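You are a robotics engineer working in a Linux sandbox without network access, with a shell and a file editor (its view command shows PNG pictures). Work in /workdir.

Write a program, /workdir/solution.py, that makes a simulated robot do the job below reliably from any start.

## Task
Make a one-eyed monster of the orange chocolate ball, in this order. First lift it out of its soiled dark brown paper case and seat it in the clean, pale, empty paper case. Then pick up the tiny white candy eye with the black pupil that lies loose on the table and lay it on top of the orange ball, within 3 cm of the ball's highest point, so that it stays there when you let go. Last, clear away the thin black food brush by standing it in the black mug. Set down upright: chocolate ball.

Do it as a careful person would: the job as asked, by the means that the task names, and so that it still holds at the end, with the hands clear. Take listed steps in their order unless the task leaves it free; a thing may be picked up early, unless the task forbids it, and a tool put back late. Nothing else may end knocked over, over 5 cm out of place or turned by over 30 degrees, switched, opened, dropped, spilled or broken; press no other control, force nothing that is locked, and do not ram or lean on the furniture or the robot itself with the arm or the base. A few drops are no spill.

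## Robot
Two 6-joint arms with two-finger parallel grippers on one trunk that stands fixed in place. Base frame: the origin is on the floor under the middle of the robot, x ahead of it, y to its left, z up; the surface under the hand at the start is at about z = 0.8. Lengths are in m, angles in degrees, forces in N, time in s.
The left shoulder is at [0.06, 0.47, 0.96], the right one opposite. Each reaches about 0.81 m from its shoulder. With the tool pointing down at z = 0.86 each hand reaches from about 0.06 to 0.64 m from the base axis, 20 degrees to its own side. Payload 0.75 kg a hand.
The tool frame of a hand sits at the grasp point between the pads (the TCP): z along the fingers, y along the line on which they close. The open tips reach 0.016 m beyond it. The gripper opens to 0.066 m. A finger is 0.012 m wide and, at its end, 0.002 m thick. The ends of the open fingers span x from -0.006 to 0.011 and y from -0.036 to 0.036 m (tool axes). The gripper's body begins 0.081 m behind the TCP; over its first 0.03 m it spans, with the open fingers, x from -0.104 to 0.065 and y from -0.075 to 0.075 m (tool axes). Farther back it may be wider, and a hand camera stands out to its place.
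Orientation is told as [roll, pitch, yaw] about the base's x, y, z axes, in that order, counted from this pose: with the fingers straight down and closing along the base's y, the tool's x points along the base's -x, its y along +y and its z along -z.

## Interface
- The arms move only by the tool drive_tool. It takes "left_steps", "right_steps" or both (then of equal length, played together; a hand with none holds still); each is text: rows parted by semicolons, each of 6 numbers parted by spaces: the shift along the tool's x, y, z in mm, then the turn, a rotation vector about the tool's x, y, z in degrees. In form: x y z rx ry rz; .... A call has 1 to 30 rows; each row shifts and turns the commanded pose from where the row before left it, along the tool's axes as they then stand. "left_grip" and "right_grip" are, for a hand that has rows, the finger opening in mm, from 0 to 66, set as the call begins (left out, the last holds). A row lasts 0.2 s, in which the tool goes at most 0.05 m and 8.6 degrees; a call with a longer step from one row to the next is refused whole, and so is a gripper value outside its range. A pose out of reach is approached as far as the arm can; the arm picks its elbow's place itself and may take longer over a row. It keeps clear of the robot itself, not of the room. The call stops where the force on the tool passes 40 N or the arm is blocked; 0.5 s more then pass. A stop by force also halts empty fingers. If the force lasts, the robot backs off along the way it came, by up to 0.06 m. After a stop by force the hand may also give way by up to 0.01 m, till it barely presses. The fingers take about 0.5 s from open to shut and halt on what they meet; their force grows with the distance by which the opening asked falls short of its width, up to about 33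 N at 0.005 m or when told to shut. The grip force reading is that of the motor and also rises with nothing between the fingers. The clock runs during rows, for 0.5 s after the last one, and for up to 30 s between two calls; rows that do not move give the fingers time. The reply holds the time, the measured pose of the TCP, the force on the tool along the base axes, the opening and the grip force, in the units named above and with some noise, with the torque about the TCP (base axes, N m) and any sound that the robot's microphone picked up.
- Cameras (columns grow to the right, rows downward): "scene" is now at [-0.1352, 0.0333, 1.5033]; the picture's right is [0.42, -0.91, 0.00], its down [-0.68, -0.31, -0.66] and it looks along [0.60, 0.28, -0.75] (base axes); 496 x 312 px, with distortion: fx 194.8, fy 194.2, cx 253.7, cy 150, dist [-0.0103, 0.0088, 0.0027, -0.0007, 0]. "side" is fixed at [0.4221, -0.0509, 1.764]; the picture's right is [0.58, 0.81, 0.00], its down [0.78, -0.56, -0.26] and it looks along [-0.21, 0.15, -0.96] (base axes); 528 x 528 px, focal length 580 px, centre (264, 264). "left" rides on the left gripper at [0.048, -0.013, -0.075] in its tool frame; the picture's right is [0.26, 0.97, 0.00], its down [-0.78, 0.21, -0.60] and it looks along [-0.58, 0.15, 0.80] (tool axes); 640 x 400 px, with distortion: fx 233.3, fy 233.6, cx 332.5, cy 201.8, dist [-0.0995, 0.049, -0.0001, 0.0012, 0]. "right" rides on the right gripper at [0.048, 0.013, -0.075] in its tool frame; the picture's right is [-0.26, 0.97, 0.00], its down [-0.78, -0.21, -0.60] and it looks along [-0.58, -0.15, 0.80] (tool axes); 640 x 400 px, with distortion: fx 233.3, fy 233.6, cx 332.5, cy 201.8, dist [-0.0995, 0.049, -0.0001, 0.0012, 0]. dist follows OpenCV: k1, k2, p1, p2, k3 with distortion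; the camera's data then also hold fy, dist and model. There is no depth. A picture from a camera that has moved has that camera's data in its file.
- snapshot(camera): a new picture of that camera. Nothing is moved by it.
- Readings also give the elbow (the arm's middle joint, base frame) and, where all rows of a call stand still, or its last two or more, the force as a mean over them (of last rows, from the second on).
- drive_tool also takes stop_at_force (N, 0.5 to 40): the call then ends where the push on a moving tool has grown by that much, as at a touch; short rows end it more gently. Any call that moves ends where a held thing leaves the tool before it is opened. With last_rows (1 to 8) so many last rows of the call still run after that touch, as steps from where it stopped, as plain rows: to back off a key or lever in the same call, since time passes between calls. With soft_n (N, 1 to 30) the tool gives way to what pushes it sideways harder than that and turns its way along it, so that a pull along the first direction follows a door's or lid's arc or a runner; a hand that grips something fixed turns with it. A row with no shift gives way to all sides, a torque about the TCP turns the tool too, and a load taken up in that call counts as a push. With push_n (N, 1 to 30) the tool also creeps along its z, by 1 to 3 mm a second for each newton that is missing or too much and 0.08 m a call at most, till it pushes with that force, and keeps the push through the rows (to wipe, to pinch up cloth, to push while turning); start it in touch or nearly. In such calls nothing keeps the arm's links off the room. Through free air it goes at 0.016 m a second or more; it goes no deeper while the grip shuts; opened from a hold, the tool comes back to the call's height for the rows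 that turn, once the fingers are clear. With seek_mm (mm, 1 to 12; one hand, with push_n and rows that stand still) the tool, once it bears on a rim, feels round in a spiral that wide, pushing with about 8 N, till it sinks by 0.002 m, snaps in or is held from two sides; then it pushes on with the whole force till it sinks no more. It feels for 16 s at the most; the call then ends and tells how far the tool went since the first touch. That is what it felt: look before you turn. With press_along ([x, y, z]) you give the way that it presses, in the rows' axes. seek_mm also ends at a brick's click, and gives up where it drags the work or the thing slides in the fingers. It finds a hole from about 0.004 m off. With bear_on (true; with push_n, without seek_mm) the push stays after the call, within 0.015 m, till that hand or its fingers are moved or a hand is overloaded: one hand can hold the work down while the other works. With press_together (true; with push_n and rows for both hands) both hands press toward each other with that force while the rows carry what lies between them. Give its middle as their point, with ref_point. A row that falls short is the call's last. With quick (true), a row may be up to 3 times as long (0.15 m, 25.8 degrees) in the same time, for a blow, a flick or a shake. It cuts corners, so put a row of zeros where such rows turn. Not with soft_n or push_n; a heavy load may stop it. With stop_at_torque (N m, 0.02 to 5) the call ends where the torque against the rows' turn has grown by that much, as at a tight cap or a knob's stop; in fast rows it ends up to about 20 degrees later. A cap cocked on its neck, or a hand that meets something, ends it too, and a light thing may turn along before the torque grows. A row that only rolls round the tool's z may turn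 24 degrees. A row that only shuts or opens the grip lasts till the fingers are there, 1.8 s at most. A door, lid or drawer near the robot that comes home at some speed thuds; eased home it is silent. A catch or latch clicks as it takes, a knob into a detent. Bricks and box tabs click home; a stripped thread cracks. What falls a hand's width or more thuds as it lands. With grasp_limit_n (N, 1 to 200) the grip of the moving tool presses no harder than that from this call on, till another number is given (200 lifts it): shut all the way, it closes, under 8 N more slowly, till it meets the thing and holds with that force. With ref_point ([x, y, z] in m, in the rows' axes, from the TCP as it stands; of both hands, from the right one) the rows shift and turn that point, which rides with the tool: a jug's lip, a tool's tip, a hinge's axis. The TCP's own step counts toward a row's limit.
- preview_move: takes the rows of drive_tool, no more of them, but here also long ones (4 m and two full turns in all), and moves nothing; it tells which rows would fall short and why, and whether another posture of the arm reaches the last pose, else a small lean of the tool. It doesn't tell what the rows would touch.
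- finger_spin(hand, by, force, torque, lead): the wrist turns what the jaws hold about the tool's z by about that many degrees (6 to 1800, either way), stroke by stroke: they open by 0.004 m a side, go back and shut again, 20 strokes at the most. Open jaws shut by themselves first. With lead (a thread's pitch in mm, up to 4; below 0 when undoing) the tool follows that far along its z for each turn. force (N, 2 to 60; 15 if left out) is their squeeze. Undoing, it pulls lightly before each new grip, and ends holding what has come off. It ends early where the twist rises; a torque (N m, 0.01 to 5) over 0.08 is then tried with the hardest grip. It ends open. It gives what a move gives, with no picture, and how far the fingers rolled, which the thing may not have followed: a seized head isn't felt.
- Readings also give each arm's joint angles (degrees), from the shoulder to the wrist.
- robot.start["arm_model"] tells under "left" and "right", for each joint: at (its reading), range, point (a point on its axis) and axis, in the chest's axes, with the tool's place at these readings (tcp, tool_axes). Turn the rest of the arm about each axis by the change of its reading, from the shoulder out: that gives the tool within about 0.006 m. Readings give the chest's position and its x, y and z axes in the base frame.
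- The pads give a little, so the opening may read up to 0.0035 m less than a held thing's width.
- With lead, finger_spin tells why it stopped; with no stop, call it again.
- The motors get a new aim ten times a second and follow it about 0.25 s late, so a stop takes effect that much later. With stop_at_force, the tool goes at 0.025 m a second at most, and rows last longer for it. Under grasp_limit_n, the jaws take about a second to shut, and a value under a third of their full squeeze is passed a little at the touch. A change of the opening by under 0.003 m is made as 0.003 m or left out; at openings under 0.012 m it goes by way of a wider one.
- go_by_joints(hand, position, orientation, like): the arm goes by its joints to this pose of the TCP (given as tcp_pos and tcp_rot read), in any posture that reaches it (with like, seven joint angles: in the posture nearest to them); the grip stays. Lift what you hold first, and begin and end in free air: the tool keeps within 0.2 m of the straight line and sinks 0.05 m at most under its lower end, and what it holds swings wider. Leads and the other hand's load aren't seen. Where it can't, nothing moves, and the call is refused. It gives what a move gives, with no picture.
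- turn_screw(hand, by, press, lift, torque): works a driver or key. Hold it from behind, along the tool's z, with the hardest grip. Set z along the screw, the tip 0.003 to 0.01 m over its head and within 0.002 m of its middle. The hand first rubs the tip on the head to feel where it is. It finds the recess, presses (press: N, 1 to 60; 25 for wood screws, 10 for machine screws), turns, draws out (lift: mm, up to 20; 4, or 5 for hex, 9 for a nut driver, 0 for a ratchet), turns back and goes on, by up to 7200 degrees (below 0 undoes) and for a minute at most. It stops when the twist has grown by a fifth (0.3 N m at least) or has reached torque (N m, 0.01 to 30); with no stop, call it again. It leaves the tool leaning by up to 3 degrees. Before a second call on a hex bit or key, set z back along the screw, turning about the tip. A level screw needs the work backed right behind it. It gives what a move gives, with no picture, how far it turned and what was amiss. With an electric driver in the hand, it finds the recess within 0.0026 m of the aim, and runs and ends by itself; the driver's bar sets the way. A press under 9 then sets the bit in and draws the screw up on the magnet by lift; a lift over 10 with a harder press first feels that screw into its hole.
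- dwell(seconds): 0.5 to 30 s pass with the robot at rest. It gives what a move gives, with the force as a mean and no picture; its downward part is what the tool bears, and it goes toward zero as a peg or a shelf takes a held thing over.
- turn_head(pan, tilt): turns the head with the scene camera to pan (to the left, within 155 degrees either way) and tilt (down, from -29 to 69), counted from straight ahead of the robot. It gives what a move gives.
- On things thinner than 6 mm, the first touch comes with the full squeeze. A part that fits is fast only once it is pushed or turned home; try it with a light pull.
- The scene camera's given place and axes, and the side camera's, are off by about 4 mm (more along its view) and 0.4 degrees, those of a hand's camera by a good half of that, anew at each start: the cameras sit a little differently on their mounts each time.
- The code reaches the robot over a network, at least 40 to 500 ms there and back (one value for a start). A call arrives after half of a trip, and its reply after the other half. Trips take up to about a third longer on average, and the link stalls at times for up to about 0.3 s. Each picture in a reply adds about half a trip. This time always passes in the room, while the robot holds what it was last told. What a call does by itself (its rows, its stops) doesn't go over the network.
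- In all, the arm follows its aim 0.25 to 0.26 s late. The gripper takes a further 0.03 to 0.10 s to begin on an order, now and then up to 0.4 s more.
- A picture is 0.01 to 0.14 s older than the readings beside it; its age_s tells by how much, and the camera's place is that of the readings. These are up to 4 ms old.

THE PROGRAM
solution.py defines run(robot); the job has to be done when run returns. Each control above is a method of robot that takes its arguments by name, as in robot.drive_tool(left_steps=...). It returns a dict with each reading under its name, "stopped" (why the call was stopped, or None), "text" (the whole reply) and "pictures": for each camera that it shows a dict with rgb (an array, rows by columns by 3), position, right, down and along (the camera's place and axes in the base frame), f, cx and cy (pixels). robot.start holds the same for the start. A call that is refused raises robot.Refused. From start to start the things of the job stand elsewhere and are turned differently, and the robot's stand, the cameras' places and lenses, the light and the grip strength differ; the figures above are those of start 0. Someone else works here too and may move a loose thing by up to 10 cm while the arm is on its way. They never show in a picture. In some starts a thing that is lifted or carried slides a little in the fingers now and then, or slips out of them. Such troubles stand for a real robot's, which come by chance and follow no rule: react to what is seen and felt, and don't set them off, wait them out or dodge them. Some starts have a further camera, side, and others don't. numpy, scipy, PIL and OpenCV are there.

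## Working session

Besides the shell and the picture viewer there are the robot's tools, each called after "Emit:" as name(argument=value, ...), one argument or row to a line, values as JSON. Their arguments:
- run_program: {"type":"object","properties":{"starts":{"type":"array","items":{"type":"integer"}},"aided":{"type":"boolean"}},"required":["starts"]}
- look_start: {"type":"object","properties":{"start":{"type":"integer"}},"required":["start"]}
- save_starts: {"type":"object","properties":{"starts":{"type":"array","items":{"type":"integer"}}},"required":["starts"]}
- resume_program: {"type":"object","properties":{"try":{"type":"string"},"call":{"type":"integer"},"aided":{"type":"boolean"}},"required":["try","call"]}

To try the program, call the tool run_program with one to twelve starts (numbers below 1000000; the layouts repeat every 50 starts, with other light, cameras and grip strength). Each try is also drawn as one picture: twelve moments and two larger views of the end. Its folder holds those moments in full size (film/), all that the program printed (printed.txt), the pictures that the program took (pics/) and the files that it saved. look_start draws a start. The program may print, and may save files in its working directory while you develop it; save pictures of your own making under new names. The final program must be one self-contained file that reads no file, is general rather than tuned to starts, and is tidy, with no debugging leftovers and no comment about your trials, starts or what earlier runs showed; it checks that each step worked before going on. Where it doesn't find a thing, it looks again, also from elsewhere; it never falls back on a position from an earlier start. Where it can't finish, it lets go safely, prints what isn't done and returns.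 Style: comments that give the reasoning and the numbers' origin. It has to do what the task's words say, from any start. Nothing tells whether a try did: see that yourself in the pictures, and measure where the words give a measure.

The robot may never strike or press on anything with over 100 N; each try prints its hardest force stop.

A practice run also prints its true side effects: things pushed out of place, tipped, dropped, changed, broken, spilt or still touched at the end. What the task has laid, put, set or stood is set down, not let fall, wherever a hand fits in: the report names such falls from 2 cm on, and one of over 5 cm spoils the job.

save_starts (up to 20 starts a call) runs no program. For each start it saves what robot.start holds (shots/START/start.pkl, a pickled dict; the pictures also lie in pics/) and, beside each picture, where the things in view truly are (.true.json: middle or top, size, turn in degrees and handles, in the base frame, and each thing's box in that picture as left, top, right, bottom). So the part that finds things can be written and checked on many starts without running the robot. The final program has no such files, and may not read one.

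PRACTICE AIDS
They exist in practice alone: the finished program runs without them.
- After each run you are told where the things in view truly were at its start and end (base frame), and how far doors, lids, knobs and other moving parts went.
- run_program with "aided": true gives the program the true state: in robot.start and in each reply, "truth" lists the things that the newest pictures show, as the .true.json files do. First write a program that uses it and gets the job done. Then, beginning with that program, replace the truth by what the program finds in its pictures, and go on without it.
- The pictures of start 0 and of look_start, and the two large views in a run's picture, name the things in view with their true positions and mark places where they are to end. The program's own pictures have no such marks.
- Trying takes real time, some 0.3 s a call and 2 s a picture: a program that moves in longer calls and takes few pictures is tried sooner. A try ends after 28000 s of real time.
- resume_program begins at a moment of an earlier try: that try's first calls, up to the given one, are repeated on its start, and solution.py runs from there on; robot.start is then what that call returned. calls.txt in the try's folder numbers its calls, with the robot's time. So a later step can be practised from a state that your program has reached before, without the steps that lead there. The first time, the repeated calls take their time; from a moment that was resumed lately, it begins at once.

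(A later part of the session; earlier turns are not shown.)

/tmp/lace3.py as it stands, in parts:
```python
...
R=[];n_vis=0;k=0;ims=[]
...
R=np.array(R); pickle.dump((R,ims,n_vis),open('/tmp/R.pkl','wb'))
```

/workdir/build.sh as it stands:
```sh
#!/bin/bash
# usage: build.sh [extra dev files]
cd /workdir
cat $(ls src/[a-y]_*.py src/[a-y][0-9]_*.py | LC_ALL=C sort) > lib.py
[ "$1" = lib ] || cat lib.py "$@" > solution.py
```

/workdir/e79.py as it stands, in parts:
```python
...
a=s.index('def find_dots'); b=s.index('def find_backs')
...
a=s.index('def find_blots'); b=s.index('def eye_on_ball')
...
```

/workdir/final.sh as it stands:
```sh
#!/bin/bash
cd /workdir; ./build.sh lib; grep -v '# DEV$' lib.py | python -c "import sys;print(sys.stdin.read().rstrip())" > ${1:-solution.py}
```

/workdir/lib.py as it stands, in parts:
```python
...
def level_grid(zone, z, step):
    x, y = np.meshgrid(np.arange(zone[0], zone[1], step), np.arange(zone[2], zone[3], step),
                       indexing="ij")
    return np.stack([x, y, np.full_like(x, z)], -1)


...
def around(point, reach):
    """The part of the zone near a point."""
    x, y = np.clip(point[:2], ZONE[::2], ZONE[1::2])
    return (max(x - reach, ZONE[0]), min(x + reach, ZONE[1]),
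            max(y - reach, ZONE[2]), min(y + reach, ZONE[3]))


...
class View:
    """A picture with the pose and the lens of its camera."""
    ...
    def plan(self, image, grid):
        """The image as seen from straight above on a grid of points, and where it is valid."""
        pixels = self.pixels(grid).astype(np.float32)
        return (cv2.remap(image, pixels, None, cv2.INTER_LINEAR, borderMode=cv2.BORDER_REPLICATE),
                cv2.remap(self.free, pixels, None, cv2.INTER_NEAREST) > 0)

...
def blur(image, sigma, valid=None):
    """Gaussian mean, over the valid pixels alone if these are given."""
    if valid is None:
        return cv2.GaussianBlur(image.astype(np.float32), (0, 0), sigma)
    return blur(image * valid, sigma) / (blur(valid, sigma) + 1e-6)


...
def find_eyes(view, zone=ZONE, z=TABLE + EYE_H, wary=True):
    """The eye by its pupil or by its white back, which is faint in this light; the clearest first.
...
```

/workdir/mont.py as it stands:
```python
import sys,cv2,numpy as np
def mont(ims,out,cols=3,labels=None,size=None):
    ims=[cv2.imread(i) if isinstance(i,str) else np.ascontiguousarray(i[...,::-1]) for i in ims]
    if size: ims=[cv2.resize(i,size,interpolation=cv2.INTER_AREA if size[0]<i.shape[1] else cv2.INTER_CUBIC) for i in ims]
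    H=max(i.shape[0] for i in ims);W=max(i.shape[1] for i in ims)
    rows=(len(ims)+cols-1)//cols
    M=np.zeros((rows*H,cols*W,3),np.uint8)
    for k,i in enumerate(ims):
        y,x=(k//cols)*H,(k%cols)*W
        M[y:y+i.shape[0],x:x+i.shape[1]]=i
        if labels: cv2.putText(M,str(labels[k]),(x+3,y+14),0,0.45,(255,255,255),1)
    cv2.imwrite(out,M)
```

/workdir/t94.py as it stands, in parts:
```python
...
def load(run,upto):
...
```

```bash
cd /workdir && ./final.sh && python /tmp/unused.py solution.py; python -c "import ast;ast.parse(open('solution.py').read());print('ok')"; grep -n 'DEV\|TEST\|truth\|open(\|pickle' solution.py; awk 'length>110' solution.py | wc -l; cp solution.py final_v3.py.bak; diff final_v2.py.bak solution.py; md5sum solution.py; sed -n 1,18p solution.py
```

```text
ok
0
2074c2074
<             self.achieve(self.clear_case, self.case_is_clear, needs, attempts=8)
---
>             self.achieve(self.clear_case, self.case_is_clear, needs, attempts=12)
2085a2086,2111
>     def tilt_case(self, case, out):
>         """Take the clean case by its wall, and for a moment raise the side that out points to."""
>         room, options = self.room, []
>         # It turns about the far edge of its floor. The wall flares by 28 degrees, so at 38 it overhangs.
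>         pivot, turn = case - 0.024 * out, rot(np.radians(38) * np.cross(out, UP))
>         for arm, yaw, side, lean in itertools.product(self.arms, range(-90, 91, 15), (1, -1), (10, 25, 40)):
>             level = attitude(arm.bearing(case) + np.radians(yaw), np.radians(lean))
>             inward = side * level[:, 1]
>             tip, tool = case - 0.034 * inward + 0.02 * UP, rot(np.radians(28) * np.cross(inward, UP)) @ level
>             poses = [(tip, tool), (tip + 0.006 * UP, tool),
>                      (pivot + 0.006 * UP + turn @ (tip - pivot), turn @ tool)]
>             merit = room.merit(arm, approach(tip, tool) + poses, hand_points(AJAR / 1000),
>                                ("clean case", "eye"))
>             options.append((merit - lean / 50 - abs(yaw) / 500, arm, poses))
>         merit, arm, poses = best(options)
>         if merit < -5:
>             raise self.cornered("eye")
>         shift = at_height(self.inspect(arm, "clean case", *poses[0], AJAR) - case, 0)
>         (tip, tool), lifted, tilted = ((tip + shift, tool) for tip, tool in poses)
>         arm.slide(tip - 0.015 * tool[:, 2], tool, within=0.002)
>         arm.slide(tip, tool, step=0.005, free=False)
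>         self.pick_up(arm, "clean case", EYE_SQUEEZE, (-0.001, 0.004), arm.load)
>         for pose in (lifted, tilted, lifted, (tip + 0.002 * UP, tool)):
>             arm.slide(*pose, free=False)
>         self.let_go(self.hold.place)
> 
2087c2113
<         """Take the eye out of the clean case, or first drag it to where the fingers have room."""
---
>         """Take the eye out of the clean case, or first get it flat and to where the fingers have room."""
2093a2120,2124
>         out = unit(eye - case)
>         # Lying flat it gets 19 mm from the axis. At 23 it leans on the wall, and a finger on it
>         # would tip the case over.
>         if apart(eye, case) > 0.021:
>             return self.tilt_case(case, out)
2096d2126
<         out = unit(eye - case)
5aec4c7cef634ff10464346844bf6f2f  solution.py
"""One-eyed chocolate monster: ball into the clean case, eye onto the ball, brush into the mug.

The arms' readings are off by several degrees and their joints stick, while the ball leaves
1 mm of play on either side of the open fingers. So the program first calibrates itself (each
hand camera against its fingertips, the joints against the table's pattern), then measures every
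thing from close by just before it acts, and checks each step in a new picture.

Units are m, s, N and radians, unless a name or a comment says otherwise.
"""
import collections
import contextlib
import itertools

import cv2
import numpy as np
from scipy.ndimage import binary_closing, grey_closing, label, map_coordinates, uniform_filter1d
from scipy.optimize import least_squares
```

Emit:
run_program(
  starts=[188,189,212,213,214,215,216,217,218,219,220,221],
)

```text
start 188: the program ran to its end; ended at 254 s after 141 calls; force stops 0; side effects: none; picture: runs/064_start188/film.png
truly, at the start (base frame, m): chocolate bomb middle [0.43, -0.09, 0.833], turned -90.0 degrees; paper case middle [0.41, 0.101, 0.814], turned 177.0 degrees; candy eye middle [0.284, -0.026, 0.802], turned -134.0 degrees; food brush middle [0.295, 0.188, 0.803], turned 21.0 degrees; mug middle [0.43, 0.218, 0.847], turned 90.0 degrees; soiled paper case middle [0.43, -0.09, 0.814], turned -90.0 degrees; left eye of the bomb middle [0.655, 0.06, 0.866], turned -79.0 degrees; right eye of the bomb middle [0.663, 0.044, 0.866], turned -116.0 degrees; skeleton hand ornament middle [0.648, 0.218, 0.821], turned -90.0 degrees; chocolate bomb with eyes middle [0.661, 0.053, 0.833], turned -90.0 degrees
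truly, at the end (base frame, m): chocolate bomb middle [0.409, 0.102, 0.833], turned -57.0 degrees; paper case middle [0.41, 0.101, 0.814], turned 177.0 degrees; candy eye middle [0.405, 0.104, 0.867], turned -116.0 degrees; food brush middle [0.438, 0.181, 0.874], turned 118.0 degrees; mug middle [0.43, 0.218, 0.847], turned 90.0 degrees; round piping nozzle middle [0.522, -0.394, 0.814], turned -4.0 degrees; round-tip piping bag middle [0.519, -0.488, 0.82]; soiled paper case middle [0.43, -0.09, 0.814], turned -90.0 degrees; grass piping nozzle middle [0.601, -0.394, 0.814], turned -177.0 degrees; candle remote middle [0.58, 0.57, 0.807], turned -90.0 degrees; grass-tip piping bag middle [0.602, -0.488, 0.821]; right table drawer middle [0.471, -0.27, 0.683], slid to 0.0 (shut 0.0, open 0.36); left table drawer middle [0.471, 0.37, 0.683], slid to 0.0 (shut 0.0, open 0.36); sponge middle [0.545, 0.72, 0.816]
truly, parts that move: right table drawer slides from 0 (shut) to 360 (open) mm: 0 at the start, 0 to 0 on the way, 0 at the end; left table drawer slides from 0 (shut) to 360 (open) mm: 0 at the start, 0 to 0 on the way, 0 at the end; remote off button slides from 0 (shut) to 2 (open) mm: -0 at the start, -0 to -0 on the way, -0 at the end; remote on button slides from 0 (shut) to 2 (open) mm: -0 at the start, -0 to -0 on the way, -0 at the end; string lights switch slides from -12 (shut) to 0 (open) mm: -0 at the start, -0 to -0 on the way, -0 at the end
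All done.

start 189: the program ran to its end; ended at 245 s after 130 calls; force stops 0; side effects: none; picture: runs/064_start189/film.png
truly, at the start (base frame, m): chocolate bomb middle [0.43, -0.09, 0.833], turned -90.0 degrees; paper case middle [0.416, 0.072, 0.814], turned -168.0 degrees; candy eye middle [0.324, 0.035, 0.802], turned -14.0 degrees; food brush middle [0.284, 0.093, 0.803], turned 98.0 degrees; mug middle [0.381, 0.316, 0.847], turned 166.0 degrees; soiled paper case middle [0.43, -0.09, 0.814], turned -90.0 degrees; left eye of the bomb middle [0.655, 0.06, 0.866], turned -79.0 degrees; skeleton hand ornament middle [0.648, 0.218, 0.821], turned -90.0 degrees; right eye of the bomb middle [0.663, 0.043, 0.866], turned -116.0 degrees
truly, at the end (base frame, m): chocolate bomb middle [0.413, 0.068, 0.833], turned -78.0 degrees; paper case middle [0.415, 0.071, 0.814], turned -169.0 degrees; candy eye middle [0.413, 0.068, 0.867], turned -5.0 degrees; food brush middle [0.414, 0.299, 0.874], turned 139.0 degrees; mug middle [0.381, 0.316, 0.847], turned 166.0 degrees; round piping nozzle middle [0.522, -0.394, 0.814], turned -4.0 degrees; round-tip piping bag middle [0.519, -0.488, 0.82]; soiled paper case middle [0.43, -0.09, 0.814], turned -90.0 degrees; grass piping nozzle middle [0.601, -0.394, 0.814], turned -177.0 degrees; candle remote middle [0.58, 0.57, 0.807], turned -90.0 degrees; grass-tip piping bag middle [0.602, -0.488, 0.821]; left table drawer middle [0.471, 0.37, 0.683], slid to 0.0 (shut 0.0, open 0.36); right table drawer middle [0.471, -0.27, 0.683], slid to 0.0 (shut 0.0, open 0.36); sponge middle [0.545, 0.72, 0.816]
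truly, parts that move: right table drawer slides from 0 (shut) to 360 (open) mm: 0 at the start, 0 to 0 on the way, 0 at the end; left table drawer slides from 0 (shut) to 360 (open) mm: 0 at the start, 0 to 0 on the way, 0 at the end; remote off button slides from 0 (shut) to 2 (open) mm: -0 at the start, -0 to -0 on the way, -0 at the end; remote on button slides from 0 (shut) to 2 (open) mm: -0 at the start, -0 to -0 on the way, -0 at the end; string lights switch slides from -12 (shut) to 0 (open) mm: -0 at the start, -0 to -0 on the way, -0 at the end
All done.

start 212: the program ran to its end; ended at 244 s after 132 calls; force stops 0; side effects: none; picture: runs/064_start212/film.png
truly, at the start (base frame, m): chocolate bomb middle [0.48, -0.09, 0.833], turned -90.0 degrees; paper case middle [0.469, 0.039, 0.814], turned 131.0 degrees; candy eye middle [0.345, 0.024, 0.802], turned 170.0 degrees; food brush middle [0.325, 0.119, 0.803], turned -102.0 degrees; mug middle [0.454, 0.261, 0.847], turned -37.0 degrees; soiled paper case middle [0.48, -0.09, 0.814], turned -90.0 degrees
truly, at the end (base frame, m): chocolate bomb middle [0.471, 0.038, 0.833], turned -81.0 degrees; paper case middle [0.469, 0.039, 0.814], turned 131.0 degrees; candy eye middle [0.468, 0.039, 0.867], turned -179.0 degrees; food brush middle [0.449, 0.29, 0.874], turned -116.0 degrees; mug middle [0.454, 0.261, 0.847], turned -37.0 degrees; round piping nozzle middle [0.572, -0.394, 0.814], turned -4.0 degrees; round-tip piping bag middle [0.569, -0.488, 0.82]; soiled paper case middle [0.48, -0.09, 0.814], turned -90.0 degrees; grass piping nozzle middle [0.651, -0.394, 0.814], turned -177.0 degrees; candle remote middle [0.63, 0.57, 0.807], turned -90.0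 degrees; right table drawer middle [0.521, -0.27, 0.683], slid to 0.0 (shut 0.0, open 0.36); grass-tip piping bag middle [0.652, -0.488, 0.821]
truly, parts that move: right table drawer slides from 0 (shut) to 360 (open) mm: 0 at the start, 0 to 0 on the way, 0 at the end; left table drawer slides from 0 (shut) to 360 (open) mm: 0 at the start, 0 to 0 on the way, 0 at the end; remote off button slides from 0 (shut) to 2 (open) mm: -0 at the start, -0 to -0 on the way, -0 at the end; remote on button slides from 0 (shut) to 2 (open) mm: -0 at the start, -0 to -0 on the way, -0 at the end; string lights switch slides from -12 (shut) to 0 (open) mm: -0 at the start, -0 to -0 on the way, -0 at the end
All done.

start 213: the program ran to its end; ended at 234 s after 124 calls; force stops 0; side effects: none; picture: runs/064_start213/film.png
truly, at the start (base frame, m): chocolate bomb middle [0.48, -0.09, 0.833], turned -90.0 degrees; paper case middle [0.476, 0.03, 0.814], turned -179.0 degrees; candy eye middle [0.303, -0.085, 0.802], turned 169.0 degrees; food brush middle [0.334, 0.063, 0.803], turned -120.0 degrees; mug middle [0.467, 0.153, 0.847], turned 66.0 degrees; soiled paper case middle [0.48, -0.09, 0.814], turned -90.0 degrees
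truly, at the end (base frame, m): chocolate bomb middle [0.478, 0.03, 0.833], turned -82.0 degrees; paper case middle [0.476, 0.03, 0.814], turned -179.0 degrees; candy eye middle [0.476, 0.032, 0.867], turned -171.0 degrees; food brush middle [0.464, 0.125, 0.869], turned -59.0 degrees; mug middle [0.467, 0.153, 0.847], turned 66.0 degrees; round piping nozzle middle [0.572, -0.394, 0.814], turned -4.0 degrees; round-tip piping bag middle [0.569, -0.488, 0.82]; soiled paper case middle [0.48, -0.09, 0.814], turned -90.0 degrees; remote off button middle [0.616, 0.57, 0.815], slid to -0.0 (shut 0.0, open 0.002); grass piping nozzle middle [0.651, -0.394, 0.814], turned -177.0 degrees; candle remote middle [0.63, 0.57, 0.807], turned -90.0 degrees
truly, parts that move: right table drawer slides from 0 (shut) to 360 (open) mm: 0 at the start, 0 to 0 on the way, 0 at the end; left table drawer slides from 0 (shut) to 360 (open) mm: 0 at the start, 0 to 0 on the way, 0 at the end; remote off button slides from 0 (shut) to 2 (open) mm: -0 at the start, -0 to -0 on the way, -0 at the end; remote on button slides from 0 (shut) to 2 (open) mm: -0 at the start, -0 to -0 on the way, -0 at the end; string lights switch slides from -12 (shut) to 0 (open) mm: -0 at the start, -0 to -0 on the way, -0 at the end
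All done.

start 214: the program ran to its end; ended at 249 s after 122 calls; force stops 0; side effects: none; picture: runs/064_start214/film.png
truly, at the start (base frame, m): chocolate bomb middle [0.43, -0.14, 0.833], turned -90.0 degrees; paper case middle [0.409, 0.007, 0.814], turned -114.0 degrees; candy eye middle [0.293, -0.171, 0.802], turned 93.0 degrees; food brush middle [0.29, 0.135, 0.803], turned 25.0 degrees; mug middle [0.438, 0.169, 0.847], turned -83.0 degrees; soiled paper case middle [0.43, -0.14, 0.814], turned -90.0 degrees
truly, at the end (base frame, m): chocolate bomb middle [0.406, 0.007, 0.833], turned -78.0 degrees; paper case middle [0.409, 0.007, 0.814], turned -114.0 degrees; candy eye middle [0.404, 0.009, 0.867], turned 94.0 degrees; food brush middle [0.443, 0.168, 0.874], turned 114.0 degrees; mug middle [0.438, 0.169, 0.847], turned -83.0 degrees; round piping nozzle middle [0.522, -0.444, 0.814], turned -4.0 degrees; soiled paper case middle [0.43, -0.14, 0.814], turned -90.0 degrees; round-tip piping bag middle [0.519, -0.538, 0.82]; candle remote middle [0.58, 0.52, 0.807], turned -90.0 degrees; grass piping nozzle middle [0.601, -0.444, 0.814], turned -177.0 degrees; sponge middle [0.545, 0.67, 0.816]; right table drawer middle [0.471, -0.32, 0.683], slid to 0.0 (shut 0.0, open 0.36); grass-tip piping bag middle [0.602, -0.538, 0.821]; left table drawer middle [0.471, 0.32, 0.683], slid to 0.0 (shut 0.0, open 0.36)
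truly, parts that move: right table drawer slides from 0 (shut) to 360 (open) mm: 0 at the start, 0 to 0 on the way, 0 at the end; remote off button slides from 0 (shut) to 2 (open) mm: -0 at the start, -0 to -0 on the way, -0 at the end; left table drawer slides from 0 (shut) to 360 (open) mm: 0 at the start, 0 to 0 on the way, 0 at the end; remote on button slides from 0 (shut) to 2 (open) mm: -0 at the start, -0 to -0 on the way, -0 at the end; dial turns from 0 (shut) to 355 (open) degrees: 0 at the start, 0 to 0 on the way, 0 at the end; string lights switch slides from -12 (shut) to 0 (open) mm: -0 at the start, -0 to -0 on the way, -0 at the end
All done.

start 215: the program ran to its end; ended at 239 s after 129 calls; force stops 0; side effects: none; picture: runs/064_start215/film.png
truly, at the start (base frame, m): chocolate bomb middle [0.43, -0.04, 0.833], turned -90.0 degrees; paper case middle [0.436, 0.088, 0.814], turned 172.0 degrees; candy eye middle [0.344, 0.017, 0.802], turned -32.0 degrees; food brush middle [0.353, 0.149, 0.803], turned 100.0 degrees; mug middle [0.418, 0.361, 0.847], turned -73.0 degrees; soiled paper case middle [0.43, -0.04, 0.814], turned -90.0 degrees; left eye of the bomb middle [0.655, 0.11, 0.866], turned -79.0 degrees; skeleton hand ornament middle [0.648, 0.268, 0.821], turned -90.0 degrees; chocolate bomb with eyes middle [0.661, 0.103, 0.833], turned -90.0 degrees; paper case of the bomb with eyes middle [0.662, 0.1, 0.815], turned -70.0 degrees
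truly, at the end (base frame, m): chocolate bomb middle [0.434, 0.087, 0.833], turned -82.0 degrees; paper case middle [0.436, 0.087, 0.814], turned 171.0 degrees; candy eye middle [0.436, 0.086, 0.867], turned -19.0 degrees; food brush middle [0.415, 0.398, 0.874], turned -101.0 degrees; mug middle [0.418, 0.361, 0.847], turned -73.0 degrees; round piping nozzle middle [0.522, -0.344, 0.814], turned -4.0 degrees; round-tip piping bag middle [0.519, -0.438, 0.82]; grass piping nozzle middle [0.601, -0.344, 0.814], turned -177.0 degrees; grass-tip piping bag middle [0.602, -0.438, 0.821]; soiled paper case middle [0.43, -0.04, 0.814], turned -90.0 degrees; candle remote middle [0.58, 0.62, 0.807], turned -90.0 degrees; left table drawer middle [0.471, 0.42, 0.683], slid to 0.0 (shut 0.0, open 0.36); right table drawer middle [0.471, -0.22, 0.683], slid to 0.0 (shut 0.0, open 0.36)
truly, parts that move: right table drawer slides from 0 (shut) to 360 (open) mm: 0 at the start, 0 to 0 on the way, 0 at the end; left table drawer slides from 0 (shut) to 360 (open) mm: 0 at the start, 0 to 0 on the way, 0 at the end; remote on button slides from 0 (shut) to 2 (open) mm: -0 at the start, -0 to -0 on the way, -0 at the end; remote off button slides from 0 (shut) to 2 (open) mm: -0 at the start, -0 to -0 on the way, -0 at the end
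All done.

start 216: the program ran to its end; ended at 281 s after 126 calls; force stops 0; side effects: none; picture: runs/064_start216/film.png
truly, at the start (base frame, m): chocolate bomb middle [0.43, -0.04, 0.833], turned -90.0 degrees; paper case middle [0.415, 0.142, 0.814], turned -90.0 degrees; candy eye middle [0.32, -0.005, 0.802], turned -95.0 degrees; food brush middle [0.314, 0.122, 0.803], turned -64.0 degrees; mug middle [0.413, 0.336, 0.847], turned -56.0 degrees; soiled paper case middle [0.43, -0.04, 0.814], turned -90.0 degrees; skeleton hand ornament middle [0.648, 0.268, 0.821], turned -90.0 degrees; chocolate bomb with eyes middle [0.661, 0.103, 0.833], turned -90.0 degrees; paper case of the bomb with eyes middle [0.662, 0.1, 0.815], turned -70.0 degrees; left table drawer middle [0.471, 0.42, 0.683], slid to 0.0 (shut 0.0, open 0.36)
truly, at the end (base frame, m): chocolate bomb middle [0.414, 0.142, 0.833], turned -79.0 degrees; paper case middle [0.415, 0.142, 0.814], turned -90.0 degrees; candy eye middle [0.411, 0.144, 0.867], turned -79.0 degrees; food brush middle [0.4, 0.371, 0.874], turned -81.0 degrees; mug middle [0.413, 0.336, 0.847], turned -56.0 degrees; round piping nozzle middle [0.522, -0.344, 0.814], turned -4.0 degrees; round-tip piping bag middle [0.519, -0.438, 0.82]; grass piping nozzle middle [0.601, -0.344, 0.814], turned -177.0 degrees; grass-tip piping bag middle [0.602, -0.438, 0.821]; candle remote middle [0.58, 0.62, 0.807], turned -90.0 degrees; left table drawer middle [0.471, 0.42, 0.683], slid to 0.0 (shut 0.0, open 0.36); soiled paper case middle [0.43, -0.04, 0.814], turned -90.0 degrees; right table drawer middle [0.471, -0.22, 0.683], slid to 0.0 (shut 0.0, open 0.36)
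truly, parts that move: left table drawer slides from 0 (shut) to 360 (open) mm: 0 at the start, 0 to 0 on the way, 0 at the end; right table drawer slides from 0 (shut) to 360 (open) mm: 0 at the start, 0 to 0 on the way, 0 at the end; remote on button slides from 0 (shut) to 2 (open) mm: -0 at the start, -0 to -0 on the way, -0 at the end; string lights switch slides from -12 (shut) to 0 (open) mm: -0 at the start, -0 to -0 on the way, -0 at the end; remote off button slides from 0 (shut) to 2 (open) mm: -0 at the start, -0 to -0 on the way, -0 at the end
All done.

start 217: the program ran to its end; ended at 1135 s after 473 calls; force stops 0; side effects: none; picture: runs/064_start217/film.png
truly, at the start (base frame, m): chocolate bomb middle [0.43, -0.14, 0.833], turned -90.0 degrees; paper case middle [0.42, 0.016, 0.814], turned -109.0 degrees; candy eye middle [0.275, -0.122, 0.802], turned -118.0 degrees; food brush middle [0.273, 0.024, 0.803], turned 94.0 degrees; mug middle [0.382, 0.179, 0.847], turned 129.0 degrees; soiled paper case middle [0.43, -0.14, 0.814], turned -90.0 degrees
truly, at the end (base frame, m): chocolate bomb middle [0.412, 0.043, 0.833], turned -102.0 degrees; paper case middle [0.415, 0.042, 0.814], turned -108.0 degrees; candy eye middle [0.382, 0.026, 0.802], turned -139.0 degrees; food brush middle [0.273, 0.024, 0.803], turned 94.0 degrees; mug middle [0.382, 0.179, 0.847], turned 129.0 degrees; round piping nozzle middle [0.522, -0.444, 0.814], turned -4.0 degrees; soiled paper case middle [0.46, -0.127, 0.814], turned -113.0 degrees; round-tip piping bag middle [0.519, -0.538, 0.82]; candle remote middle [0.58, 0.52, 0.807], turned -90.0 degrees; grass piping nozzle middle [0.601, -0.444, 0.814], turned -177.0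 degrees; sponge middle [0.545, 0.67, 0.816]; right table drawer middle [0.471, -0.32, 0.683], slid to 0.0 (shut 0.0, open 0.36); grass-tip piping bag middle [0.602, -0.538, 0.821]; left table drawer middle [0.471, 0.32, 0.683], slid to 0.0 (shut 0.0, open 0.36)
truly, parts that move: right table drawer slides from 0 (shut) to 360 (open) mm: 0 at the start, 0 to 0 on the way, 0 at the end; left table drawer slides from 0 (shut) to 360 (open) mm: 0 at the start, 0 to 0 on the way, 0 at the end; remote off button slides from 0 (shut) to 2 (open) mm: -0 at the start, -0 to -0 on the way, -0 at the end; remote on button slides from 0 (shut) to 2 (open) mm: -0 at the start, -0 to -0 on the way, -0 at the end; dial turns from 0 (shut) to 355 (open) degrees: 0 at the start, 0 to 0 on the way, 0 at the end; string lights switch slides from -12 (shut) to 0 (open) mm: -0 at the start, -0 to -0 on the way, -0 at the end
Trouble: the right arm was stopped: stopped in row 15 (right hand): the held thing left the tool; the commanded pose is now the measured one
Trouble: the ball has moved
Trouble: the right arm was stopped: stopped in row 15 (right hand): the held thing left the tool; the commanded pose is now the measured one
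Trouble: the eye may have stood on its edge
Trouble: the eye may have stood on its edge
Giving up: the eye is nowhere to be seen
Not done: laying the eye on the ball; standing the brush in the mug

start 218: the program ran to its end; ended at 297 s after 141 calls; force stops 0; side effects: none; picture: runs/064_start218/film.png
truly, at the start (base frame, m): chocolate bomb middle [0.43, -0.14, 0.833], turned -90.0 degrees; paper case middle [0.391, 0.015, 0.814], turned 22.0 degrees; food brush middle [0.306, 0.136, 0.803], turned -137.0 degrees; mug middle [0.435, 0.216, 0.847], turned 87.0 degrees; soiled paper case middle [0.43, -0.14, 0.814], turned -90.0 degrees; left eye of the bomb middle [0.655, 0.01, 0.866], turned -79.0 degrees; right eye of the bomb middle [0.663, -0.006, 0.866], turned -116.0 degrees
truly, at the end (base frame, m): chocolate bomb middle [0.394, 0.012, 0.833], turned -78.0 degrees; paper case middle [0.393, 0.014, 0.814], turned 19.0 degrees; candy eye middle [0.392, 0.011, 0.867], turned -47.0 degrees; food brush middle [0.443, 0.207, 0.869], turned 61.0 degrees; mug middle [0.435, 0.216, 0.847], turned 87.0 degrees; round piping nozzle middle [0.522, -0.444, 0.814], turned -4.0 degrees; soiled paper case middle [0.43, -0.14, 0.814], turned -90.0 degrees; round-tip piping bag middle [0.519, -0.538, 0.82]; candle remote middle [0.58, 0.52, 0.807], turned -90.0 degrees; grass piping nozzle middle [0.601, -0.444, 0.814], turned -177.0 degrees; sponge middle [0.545, 0.67, 0.816]; right table drawer middle [0.471, -0.32, 0.683], slid to 0.0 (shut 0.0, open 0.36); grass-tip piping bag middle [0.602, -0.538, 0.821]; left table drawer middle [0.471, 0.32, 0.683], slid to 0.0 (shut 0.0, open 0.36)
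truly, parts that move: right table drawer slides from 0 (shut) to 360 (open) mm: 0 at the start, 0 to 0 on the way, 0 at the end; left table drawer slides from 0 (shut) to 360 (open) mm: 0 at the start, 0 to 0 on the way, 0 at the end; remote off button slides from 0 (shut) to 2 (open) mm: -0 at the start, -0 to -0 on the way, -0 at the end; remote on button slides from 0 (shut) to 2 (open) mm: -0 at the start, -0 to -0 on the way, -0 at the end; dial turns from 0 (shut) to 355 (open) degrees: 0 at the start, 0 to 0 on the way, 0 at the end; string lights switch slides from -12 (shut) to 0 (open) mm: -0 at the start, -0 to -0 on the way, -0 at the end
All done.

start 219: the program ran to its end; ended at 254 s after 125 calls; force stops 0; side effects: none; picture: runs/064_start219/film.png
truly, at the start (base frame, m): chocolate bomb middle [0.43, -0.09, 0.833], turned -90.0 degrees; paper case middle [0.42, 0.07, 0.814], turned 166.0 degrees; candy eye middle [0.312, -0.129, 0.802], turned -104.0 degrees; food brush middle [0.351, 0.138, 0.803], turned 92.0 degrees; mug middle [0.368, 0.29, 0.847], turned -167.0 degrees; soiled paper case middle [0.43, -0.09, 0.814], turned -90.0 degrees; left eye of the bomb middle [0.655, 0.06, 0.866], turned -79.0 degrees
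truly, at the end (base frame, m): chocolate bomb middle [0.42, 0.07, 0.833], turned -79.0 degrees; paper case middle [0.42, 0.07, 0.814], turned 166.0 degrees; candy eye middle [0.419, 0.071, 0.867], turned -101.0 degrees; food brush middle [0.394, 0.312, 0.874], turned -116.0 degrees; mug middle [0.368, 0.29, 0.847], turned -167.0 degrees; round piping nozzle middle [0.522, -0.394, 0.814], turned -4.0 degrees; round-tip piping bag middle [0.519, -0.488, 0.82]; soiled paper case middle [0.43, -0.09, 0.814], turned -90.0 degrees; grass piping nozzle middle [0.601, -0.394, 0.814], turned -177.0 degrees; candle remote middle [0.58, 0.57, 0.807], turned -90.0 degrees; grass-tip piping bag middle [0.602, -0.488, 0.821]; right table drawer middle [0.471, -0.27, 0.683], slid to 0.0 (shut 0.0, open 0.36); left table drawer middle [0.471, 0.37, 0.683], slid to 0.0 (shut 0.0, open 0.36); sponge middle [0.545, 0.72, 0.816]
truly, parts that move: right table drawer slides from 0 (shut) to 360 (open) mm: 0 at the start, 0 to 0 on the way, 0 at the end; left table drawer slides from 0 (shut) to 360 (open) mm: 0 at the start, 0 to 0 on the way, 0 at the end; remote off button slides from 0 (shut) to 2 (open) mm: -0 at the start, -0 to -0 on the way, -0 at the end; remote on button slides from 0 (shut) to 2 (open) mm: -0 at the start, -0 to -0 on the way, -0 at the end; string lights switch slides from -12 (shut) to 0 (open) mm: -0 at the start, -0 to -0 on the way, -0 at the end
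All done.

start 220: the program ran to its end; ended at 279 s after 150 calls; force stops 0; side effects: none; picture: runs/064_start220/film.png
truly, at the start (base frame, m): chocolate bomb middle [0.43, -0.14, 0.833], turned -90.0 degrees; paper case middle [0.404, 0.008, 0.814], turned 87.0 degrees; candy eye middle [0.246, -0.134, 0.802], turned -100.0 degrees; food brush middle [0.326, 0.054, 0.803], turned -95.0 degrees; mug middle [0.341, 0.227, 0.847], turned -171.0 degrees; soiled paper case middle [0.43, -0.14, 0.814], turned -90.0 degrees; round piping nozzle middle [0.522, -0.444, 0.814], turned -4.0 degrees; short flameless candle middle [0.698, -0.238, 0.875], turned -50.0 degrees; right eye of the bomb middle [0.663, -0.007, 0.866], turned -116.0 degrees; left eye of the bomb middle [0.655, 0.01, 0.866], turned -79.0 degrees
truly, at the end (base frame, m): chocolate bomb middle [0.401, 0.008, 0.833], turned -77.0 degrees; paper case middle [0.404, 0.008, 0.814], turned 86.0 degrees; candy eye middle [0.399, 0.006, 0.867], turned -99.0 degrees; food brush middle [0.369, 0.248, 0.875], turned -120.0 degrees; mug middle [0.341, 0.227, 0.847], turned -171.0 degrees; round piping nozzle middle [0.522, -0.444, 0.814], turned -4.0 degrees; soiled paper case middle [0.43, -0.14, 0.814], turned -90.0 degrees; round-tip piping bag middle [0.519, -0.538, 0.82]; candle remote middle [0.58, 0.52, 0.807], turned -90.0 degrees; grass piping nozzle middle [0.601, -0.444, 0.814], turned -177.0 degrees; sponge middle [0.545, 0.67, 0.816]; right table drawer middle [0.471, -0.32, 0.683], slid to 0.0 (shut 0.0, open 0.36); grass-tip piping bag middle [0.602, -0.538, 0.821]; left table drawer middle [0.471, 0.32, 0.683], slid to 0.0 (shut 0.0, open 0.36); short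 flameless candle middle [0.698, -0.238, 0.875], turned -50.0 degrees
truly, parts that move: right table drawer slides from 0 (shut) to 360 (open) mm: 0 at the start, 0 to 0 on the way, 0 at the end; left table drawer slides from 0 (shut) to 360 (open) mm: 0 at the start, 0 to 0 on the way, 0 at the end; remote off button slides from 0 (shut) to 2 (open) mm: -0 at the start, -0 to -0 on the way, -0 at the end; dial turns from 0 (shut) to 355 (open) degrees: 0 at the start, 0 to 0 on the way, 0 at the end; remote on button slides from 0 (shut) to 2 (open) mm: -0 at the start, -0 to -0 on the way, -0 at the end; string lights switch slides from -12 (shut) to 0 (open) mm: -0 at the start, -0 to -0 on the way, -0 at the end
Trouble: the eye isn't where it was
All done.

start 221: the program ran to its end; ended at 235 s after 133 calls; force stops 0; side effects: none; picture: runs/064_start221/film.png
truly, at the start (base frame, m): chocolate bomb middle [0.43, -0.04, 0.833], turned -90.0 degrees; paper case middle [0.318, 0.079, 0.814], turned 171.0 degrees; candy eye middle [0.236, -0.033, 0.802], turned 178.0 degrees; food brush middle [0.285, 0.17, 0.803], turned -160.0 degrees; mug middle [0.341, 0.322, 0.847], turned 107.0 degrees; soiled paper case middle [0.43, -0.04, 0.814], turned -90.0 degrees; chocolate bomb with eyes middle [0.661, 0.103, 0.833], turned -90.0 degrees; skeleton hand ornament middle [0.648, 0.268, 0.821], turned -90.0 degrees; paper case of the bomb with eyes middle [0.662, 0.1, 0.815], turned -70.0 degrees
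truly, at the end (base frame, m): chocolate bomb middle [0.316, 0.077, 0.833], turned -73.0 degrees; paper case middle [0.318, 0.079, 0.814], turned 171.0 degrees; candy eye middle [0.316, 0.077, 0.867], turned -168.0 degrees; food brush middle [0.348, 0.316, 0.869], turned 89.0 degrees; mug middle [0.341, 0.321, 0.847], turned 107.0 degrees; round piping nozzle middle [0.522, -0.344, 0.814], turned -4.0 degrees; round-tip piping bag middle [0.519, -0.438, 0.82]; grass piping nozzle middle [0.601, -0.344, 0.814], turned -177.0 degrees; grass-tip piping bag middle [0.602, -0.438, 0.821]; candle remote middle [0.58, 0.62, 0.807], turned -90.0 degrees; left table drawer middle [0.471, 0.42, 0.683], slid to 0.0 (shut 0.0, open 0.36); soiled paper case middle [0.43, -0.041, 0.814], turned -90.0 degrees; right table drawer middle [0.471, -0.22, 0.683], slid to 0.0 (shut 0.0, open 0.36)
truly, parts that move: right table drawer slides from 0 (shut) to 360 (open) mm: 0 at the start, 0 to 0 on the way, 0 at the end; remote off button slides from 0 (shut) to 2 (open) mm: -0 at the start, -0 to -0 on the way, -0 at the end; left table drawer slides from 0 (shut) to 360 (open) mm: 0 at the start, 0 to 0 on the way, 0 at the end; remote on button slides from 0 (shut) to 2 (open) mm: -0 at the start, -0 to -0 on the way, -0 at the end
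All done.
```

```bash
cd /workdir && ls runs/064_start217/pics | grep png | sed 's/.png//' | tr '\n' ' ' | fold -w 220; echo; cat runs/064_start217/pics/$(ls runs/064_start217/pics | grep json | tail -1) | head -c 700; sed -n 228,252p src/i_job.py
```

```text
000_left 000_right 000_scene 000_side 005_right 007_right 010_right 012_right 015_right 017_right 020_right 024_left 026_left 029_left 031_left 034_left 036_left 039_left 043_scene 046_right 047_scene 049_right 050_scene
 053_right 065_right 071_right 073_right 075_right 078_right 082_right 084_right 085_scene 087_right 088_scene 091_right 097_right 098_scene 100_right 101_scene 105_right 115_left 120_right 123_right 129_right 131_right 
135_right 136_scene 138_right 140_right 141_scene 145_right 156_right 169_right 171_right 173_right 175_right 177_right 180_right 183_left 185_left 188_left 190_left 192_left 194_left 196_left 199_left 202_right 204_righ
t 206_right 208_right 211_right 214_right 240_right 242_right 244_right 247_right 250_right 252_right 254_right 256_right 258_right 260_right 263_right 265_right 267_right 269_right 271_right 273_right 276_right 278_righ
t 280_right 283_right 285_right 287_right 290_right 292_right 294_right 296_right 299_left 303_right 305_right 307_right 310_left 313_right 316_right 319_left 321_left 323_left 325_left 327_left 329_left 332_left 334_lef
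t 336_left 338_left 340_left 342_left 344_left 355_right 357_right 359_right 361_right 364_right 366_right 369_right 385_right 387_right 389_right 391_right 393_right 395_right 397_right 400_right 403_right 405_right 407
_right 409_right 411_right 414_right 416_right 419_right 421_right 423_right 425_right 427_right 429_right 432_left 434_left 438_right 441_left 443_left 446_right 448_right 450_right 452_right 456_left 458_left 460_left 
462_left 464_left 466_left 468_left 470_left 472_left 474_left 476_left 478_left 481_left 483_left 486_right 488_right 490_right 492_right 494_right 496_right 498_right 500_right 511_right 513_right 515_right 518_left 
{"position": [0.4723, 0.1088, 0.9243], "right": [0.9715, -0.1929, -0.1376], "down": [0.0783, -0.2865, 0.9549], "along": [-0.2236, -0.9384, -0.2632], "f": 233.3, "cx": 332.5, "cy": 201.8, "fy": 233.6, "dist": [-0.0995, 0.049, -0.0001, 0.0012, 0], "model": "radial", "age_s": 0.037}
    def search_eye(self):
        """Find the eye wherever it has rolled to, and however it lies."""
        room, blots = self.room, []
        hint = at_height(room.lost["eye"], TABLE)
        cases = sorted(CASES, key=lambda case: apart(room.at[case], hint))
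        for view in itertools.chain(self.scan(hint), *(self.look_under(case, hint) for case in cases)):
            for score, place in self.find("eye", view)[:1]:
                print("# search eye", [score, 1000 * place])  # DEV
                # A faint sight may be a speck, unless it shows in the same place from elsewhere.
                if score > 0.3 or any(self.find("eye", other, around(place, 0.007))
                                      for other in self.views_of(place, 0.18)):
                    return room.note("eye", place)
            blots += [(score, place, view) for score, place in self.new_blots(view)]
            print("# blots", [(score, 1000 * place[:2]) for score, place, v in blots if v is view])  # DEV
            if len(agreed(blots)) >= 2:
                blot = agreed(blots)[-1][1]
                blots = [sight for sight in blots if apart(sight[1], blot) > MOVED]
                close = [place for other in self.views_of(blot, 0.18)
                         for _, place in self.new_blots(other, around(blot, MOVED))[:1]]
                print("# close", 1000 * blot, 1000 * np.array(close).ravel())  # DEV
                if len(close) >= 2:
                    self.topple_eye(np.mean(close, 0))
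        raise Missing("the eye is nowhere to be seen")
```

View /workdir/runs/064_start217/film.png

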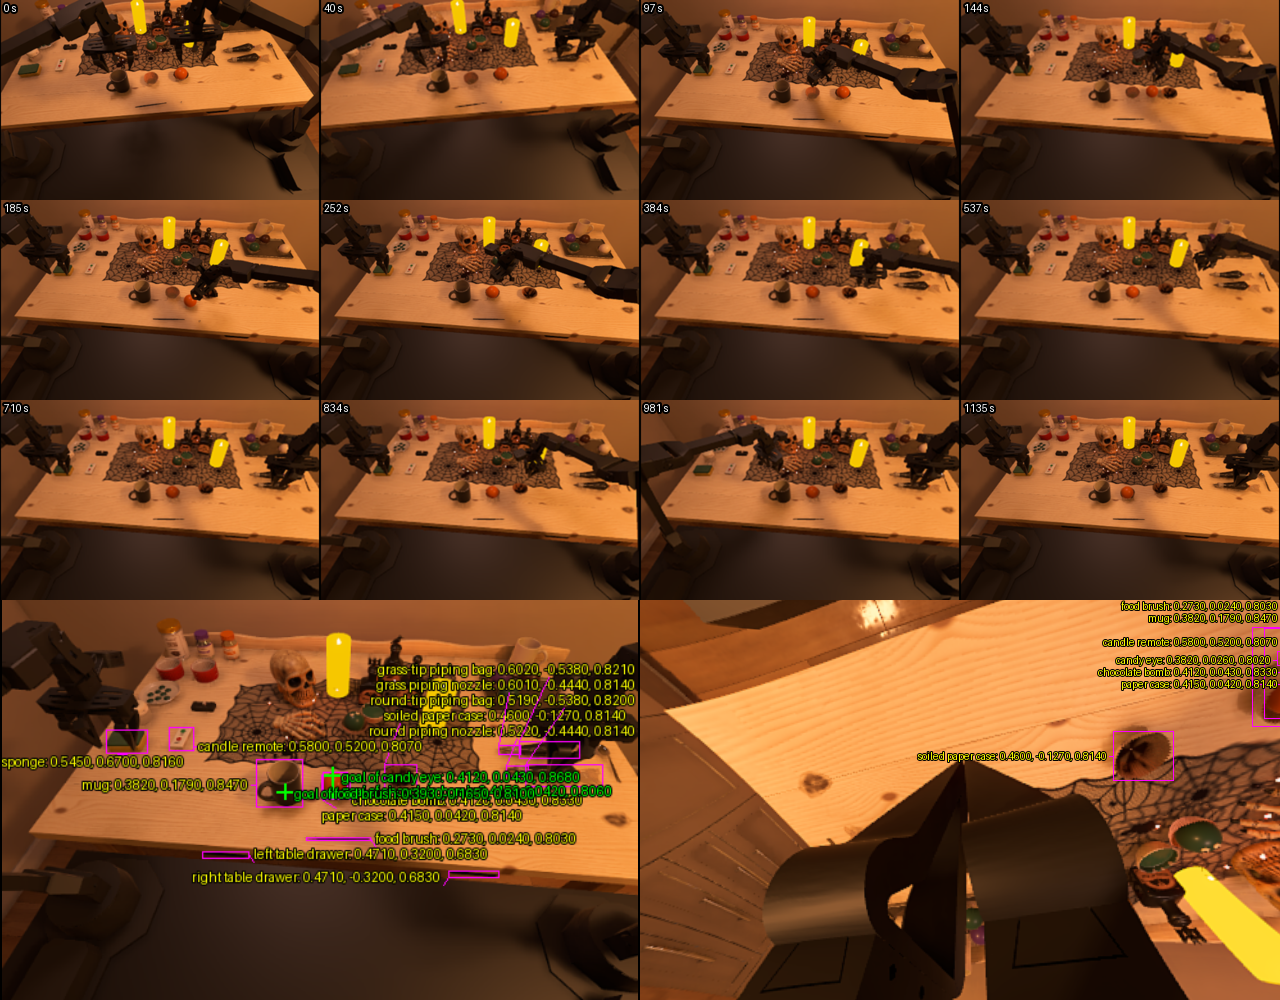

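```bash
cd /workdir && cat > t96.py <<'EOF'
import json,glob,cv2,numpy as np
from mont import mont
P=np.array([0.382,0.026,0.803]); ims=[];lab=[]
for f in sorted(glob.glob('runs/064_start217/pics/*.json')):
    n=int(f.split('/')[-1][:3])
    if n<156 or 'scene' in f: continue
    c=json.load(open(f)); R=np.array([c['right'],c['down'],c['along']]); p=R@(P-c['position'])
    if p[2]<0.05: continue
    x,y=p[:2]/p[2]; r=x*x+y*y; k=1-0.0995*r+0.049*r*r; u,v=c['cx']+c['f']*x*k,c['cy']+c['f']*y*k
    if not(20<u<620 and 0<v<330) or np.linalg.norm(p)>0.27: continue
    im=cv2.imread(f.replace('.json','.png')); s=int(0.06*233/p[2])
    ims.append(cv2.getRectSubPix(im,(2*s,2*s),(u,v))[...,::-1]); lab.append('%d %.2f'%(n,np.linalg.norm(p)))
print(len(ims)); mont(ims,'pics/a.png',7,labels=lab,size=(240,240))
EOF
python t96.py
```

```text
15
```

View /workdir/pics/a.png

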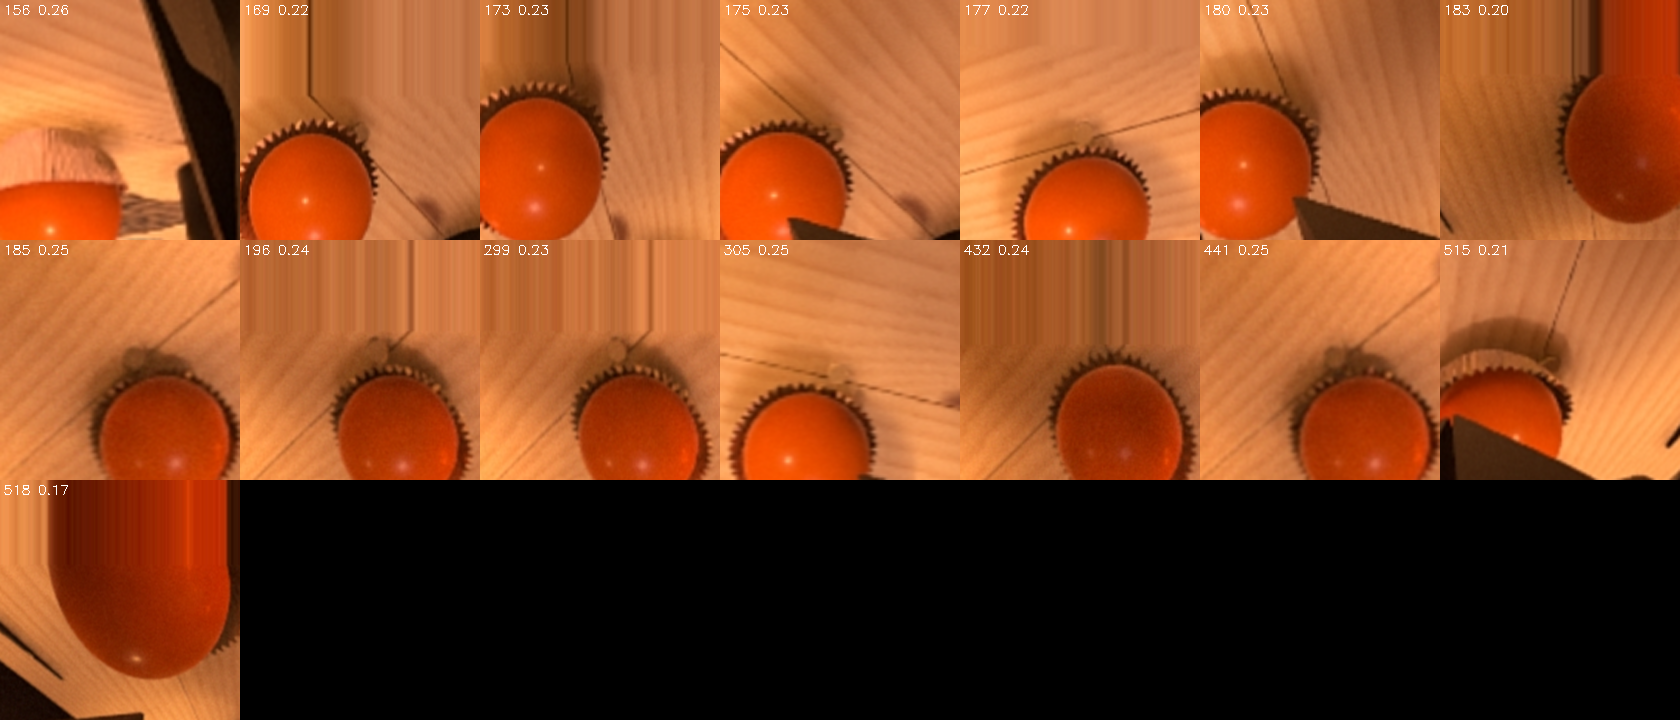

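```bash
cd /workdir && ./build.sh lib && cat > t97.py <<'EOF'
import json,glob,cv2,numpy as np
from lib import *
np.set_printoptions(precision=1,suppress=True,linewidth=200)
P=np.array([0.382,0.026,0.803])
for n in (169,175,177,185,196,299,305,441,515):
    f=glob.glob('runs/064_start217/pics/%03d_*.json'%n)[0]; c=json.load(open(f)); c['rgb']=cv2.imread(f.replace('.json','.png'))[...,::-1].copy()
    v=View(c); z=around(P,0.05)
    print(n,[[(round(float(s),2),(1000*(p-P)[:2]).round().tolist()) for s,p in find_eyes(v,z,wary=w)[:3]] for w in (True,False)])
EOF
timeout 300 python t97.py; grep -n "lost\[.eye.\]\|lost.get(.eye" src/*.py; sed -n 1,123p src/c_view.py | grep -n 'def hide' -A10
```

```text
169 [[], []]
175 [[], []]
177 [[], []]
185 [[], [(0.16, [11.0, -12.0]), (0.15, [35.0, 21.0])]]
196 [[], []]
299 [[], [(0.16, [42.0, 22.0]), (0.15, [36.0, 22.0])]]
305 [[], []]
441 [[], [(0.18, [26.0, 17.0]), (0.15, [12.0, -6.0])]]
515 [[], []]
src/i_job.py:232:        hint = at_height(room.lost["eye"], TABLE)
src/i_job.py:293:                room.lost["eye"] = blot
src/i_job.py:455:        last, reach = (room.lost["eye"], 0.07) if "eye" in room.lost else (room.at["eye"], 0.026)
src/i_job.py:471:        if room.fished or apart(room.lost.get("eye", UP), room.at.get("ball", -np.ones(3))) > 0.12:
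66:    def hide(self, middle, radius):
67-        """Blank out a ball, and 3 px round it."""
68-        self.free[cv2.dilate(self.outline(middle, radius), disc(3)) > 0] = 0
69-
70-    def wood(self, image=None):
71-        """The light of the bare table, which fills at least a quarter of any picture of it."""
72-        return np.percentile((self.grey if image is None else image)[self.free > 0], 80)
73-
74-    def darkness(self, points, aside):
75-        """How much darker the points are than what lies to either side of them."""
76-        ground = np.minimum(self.sample(self.grey, points + aside), self.sample(self.grey, points - aside))
```

```bash
cd /workdir && cat > t98.py <<'EOF'
import json,glob,cv2,numpy as np
from lib import *
from mont import mont
P=np.array([0.382,0.026,0.803]); A=[];B=[];L=[]
for n in (177,185,196,299,305,441,515):
    f=glob.glob('runs/064_start217/pics/%03d_*.json'%n)[0]; c=json.load(open(f)); c['rgb']=cv2.imread(f.replace('.json','.png'))[...,::-1].copy()
    v=View(c); grid=level_grid(around(P,0.035),0.804,0.0008); rgb,valid=v.plan(v.rgb,grid)
    red,green,blue=np.moveaxis(blur(rgb,0.8)+5,-1,0); pale=np.log(green+2*blue)-0.6*np.log(red)
    A.append(np.clip(rgb*1.2,0,255).astype(np.uint8)); B.append(np.repeat(np.clip(128+(pale-np.median(pale))*600,0,255).astype(np.uint8)[...,None],3,2)); L.append(n)
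mont(A+B,'pics/a.png',7,labels=L+L,size=(240,240))
EOF
timeout 300 python t98.py
```

```text
(no output)
```

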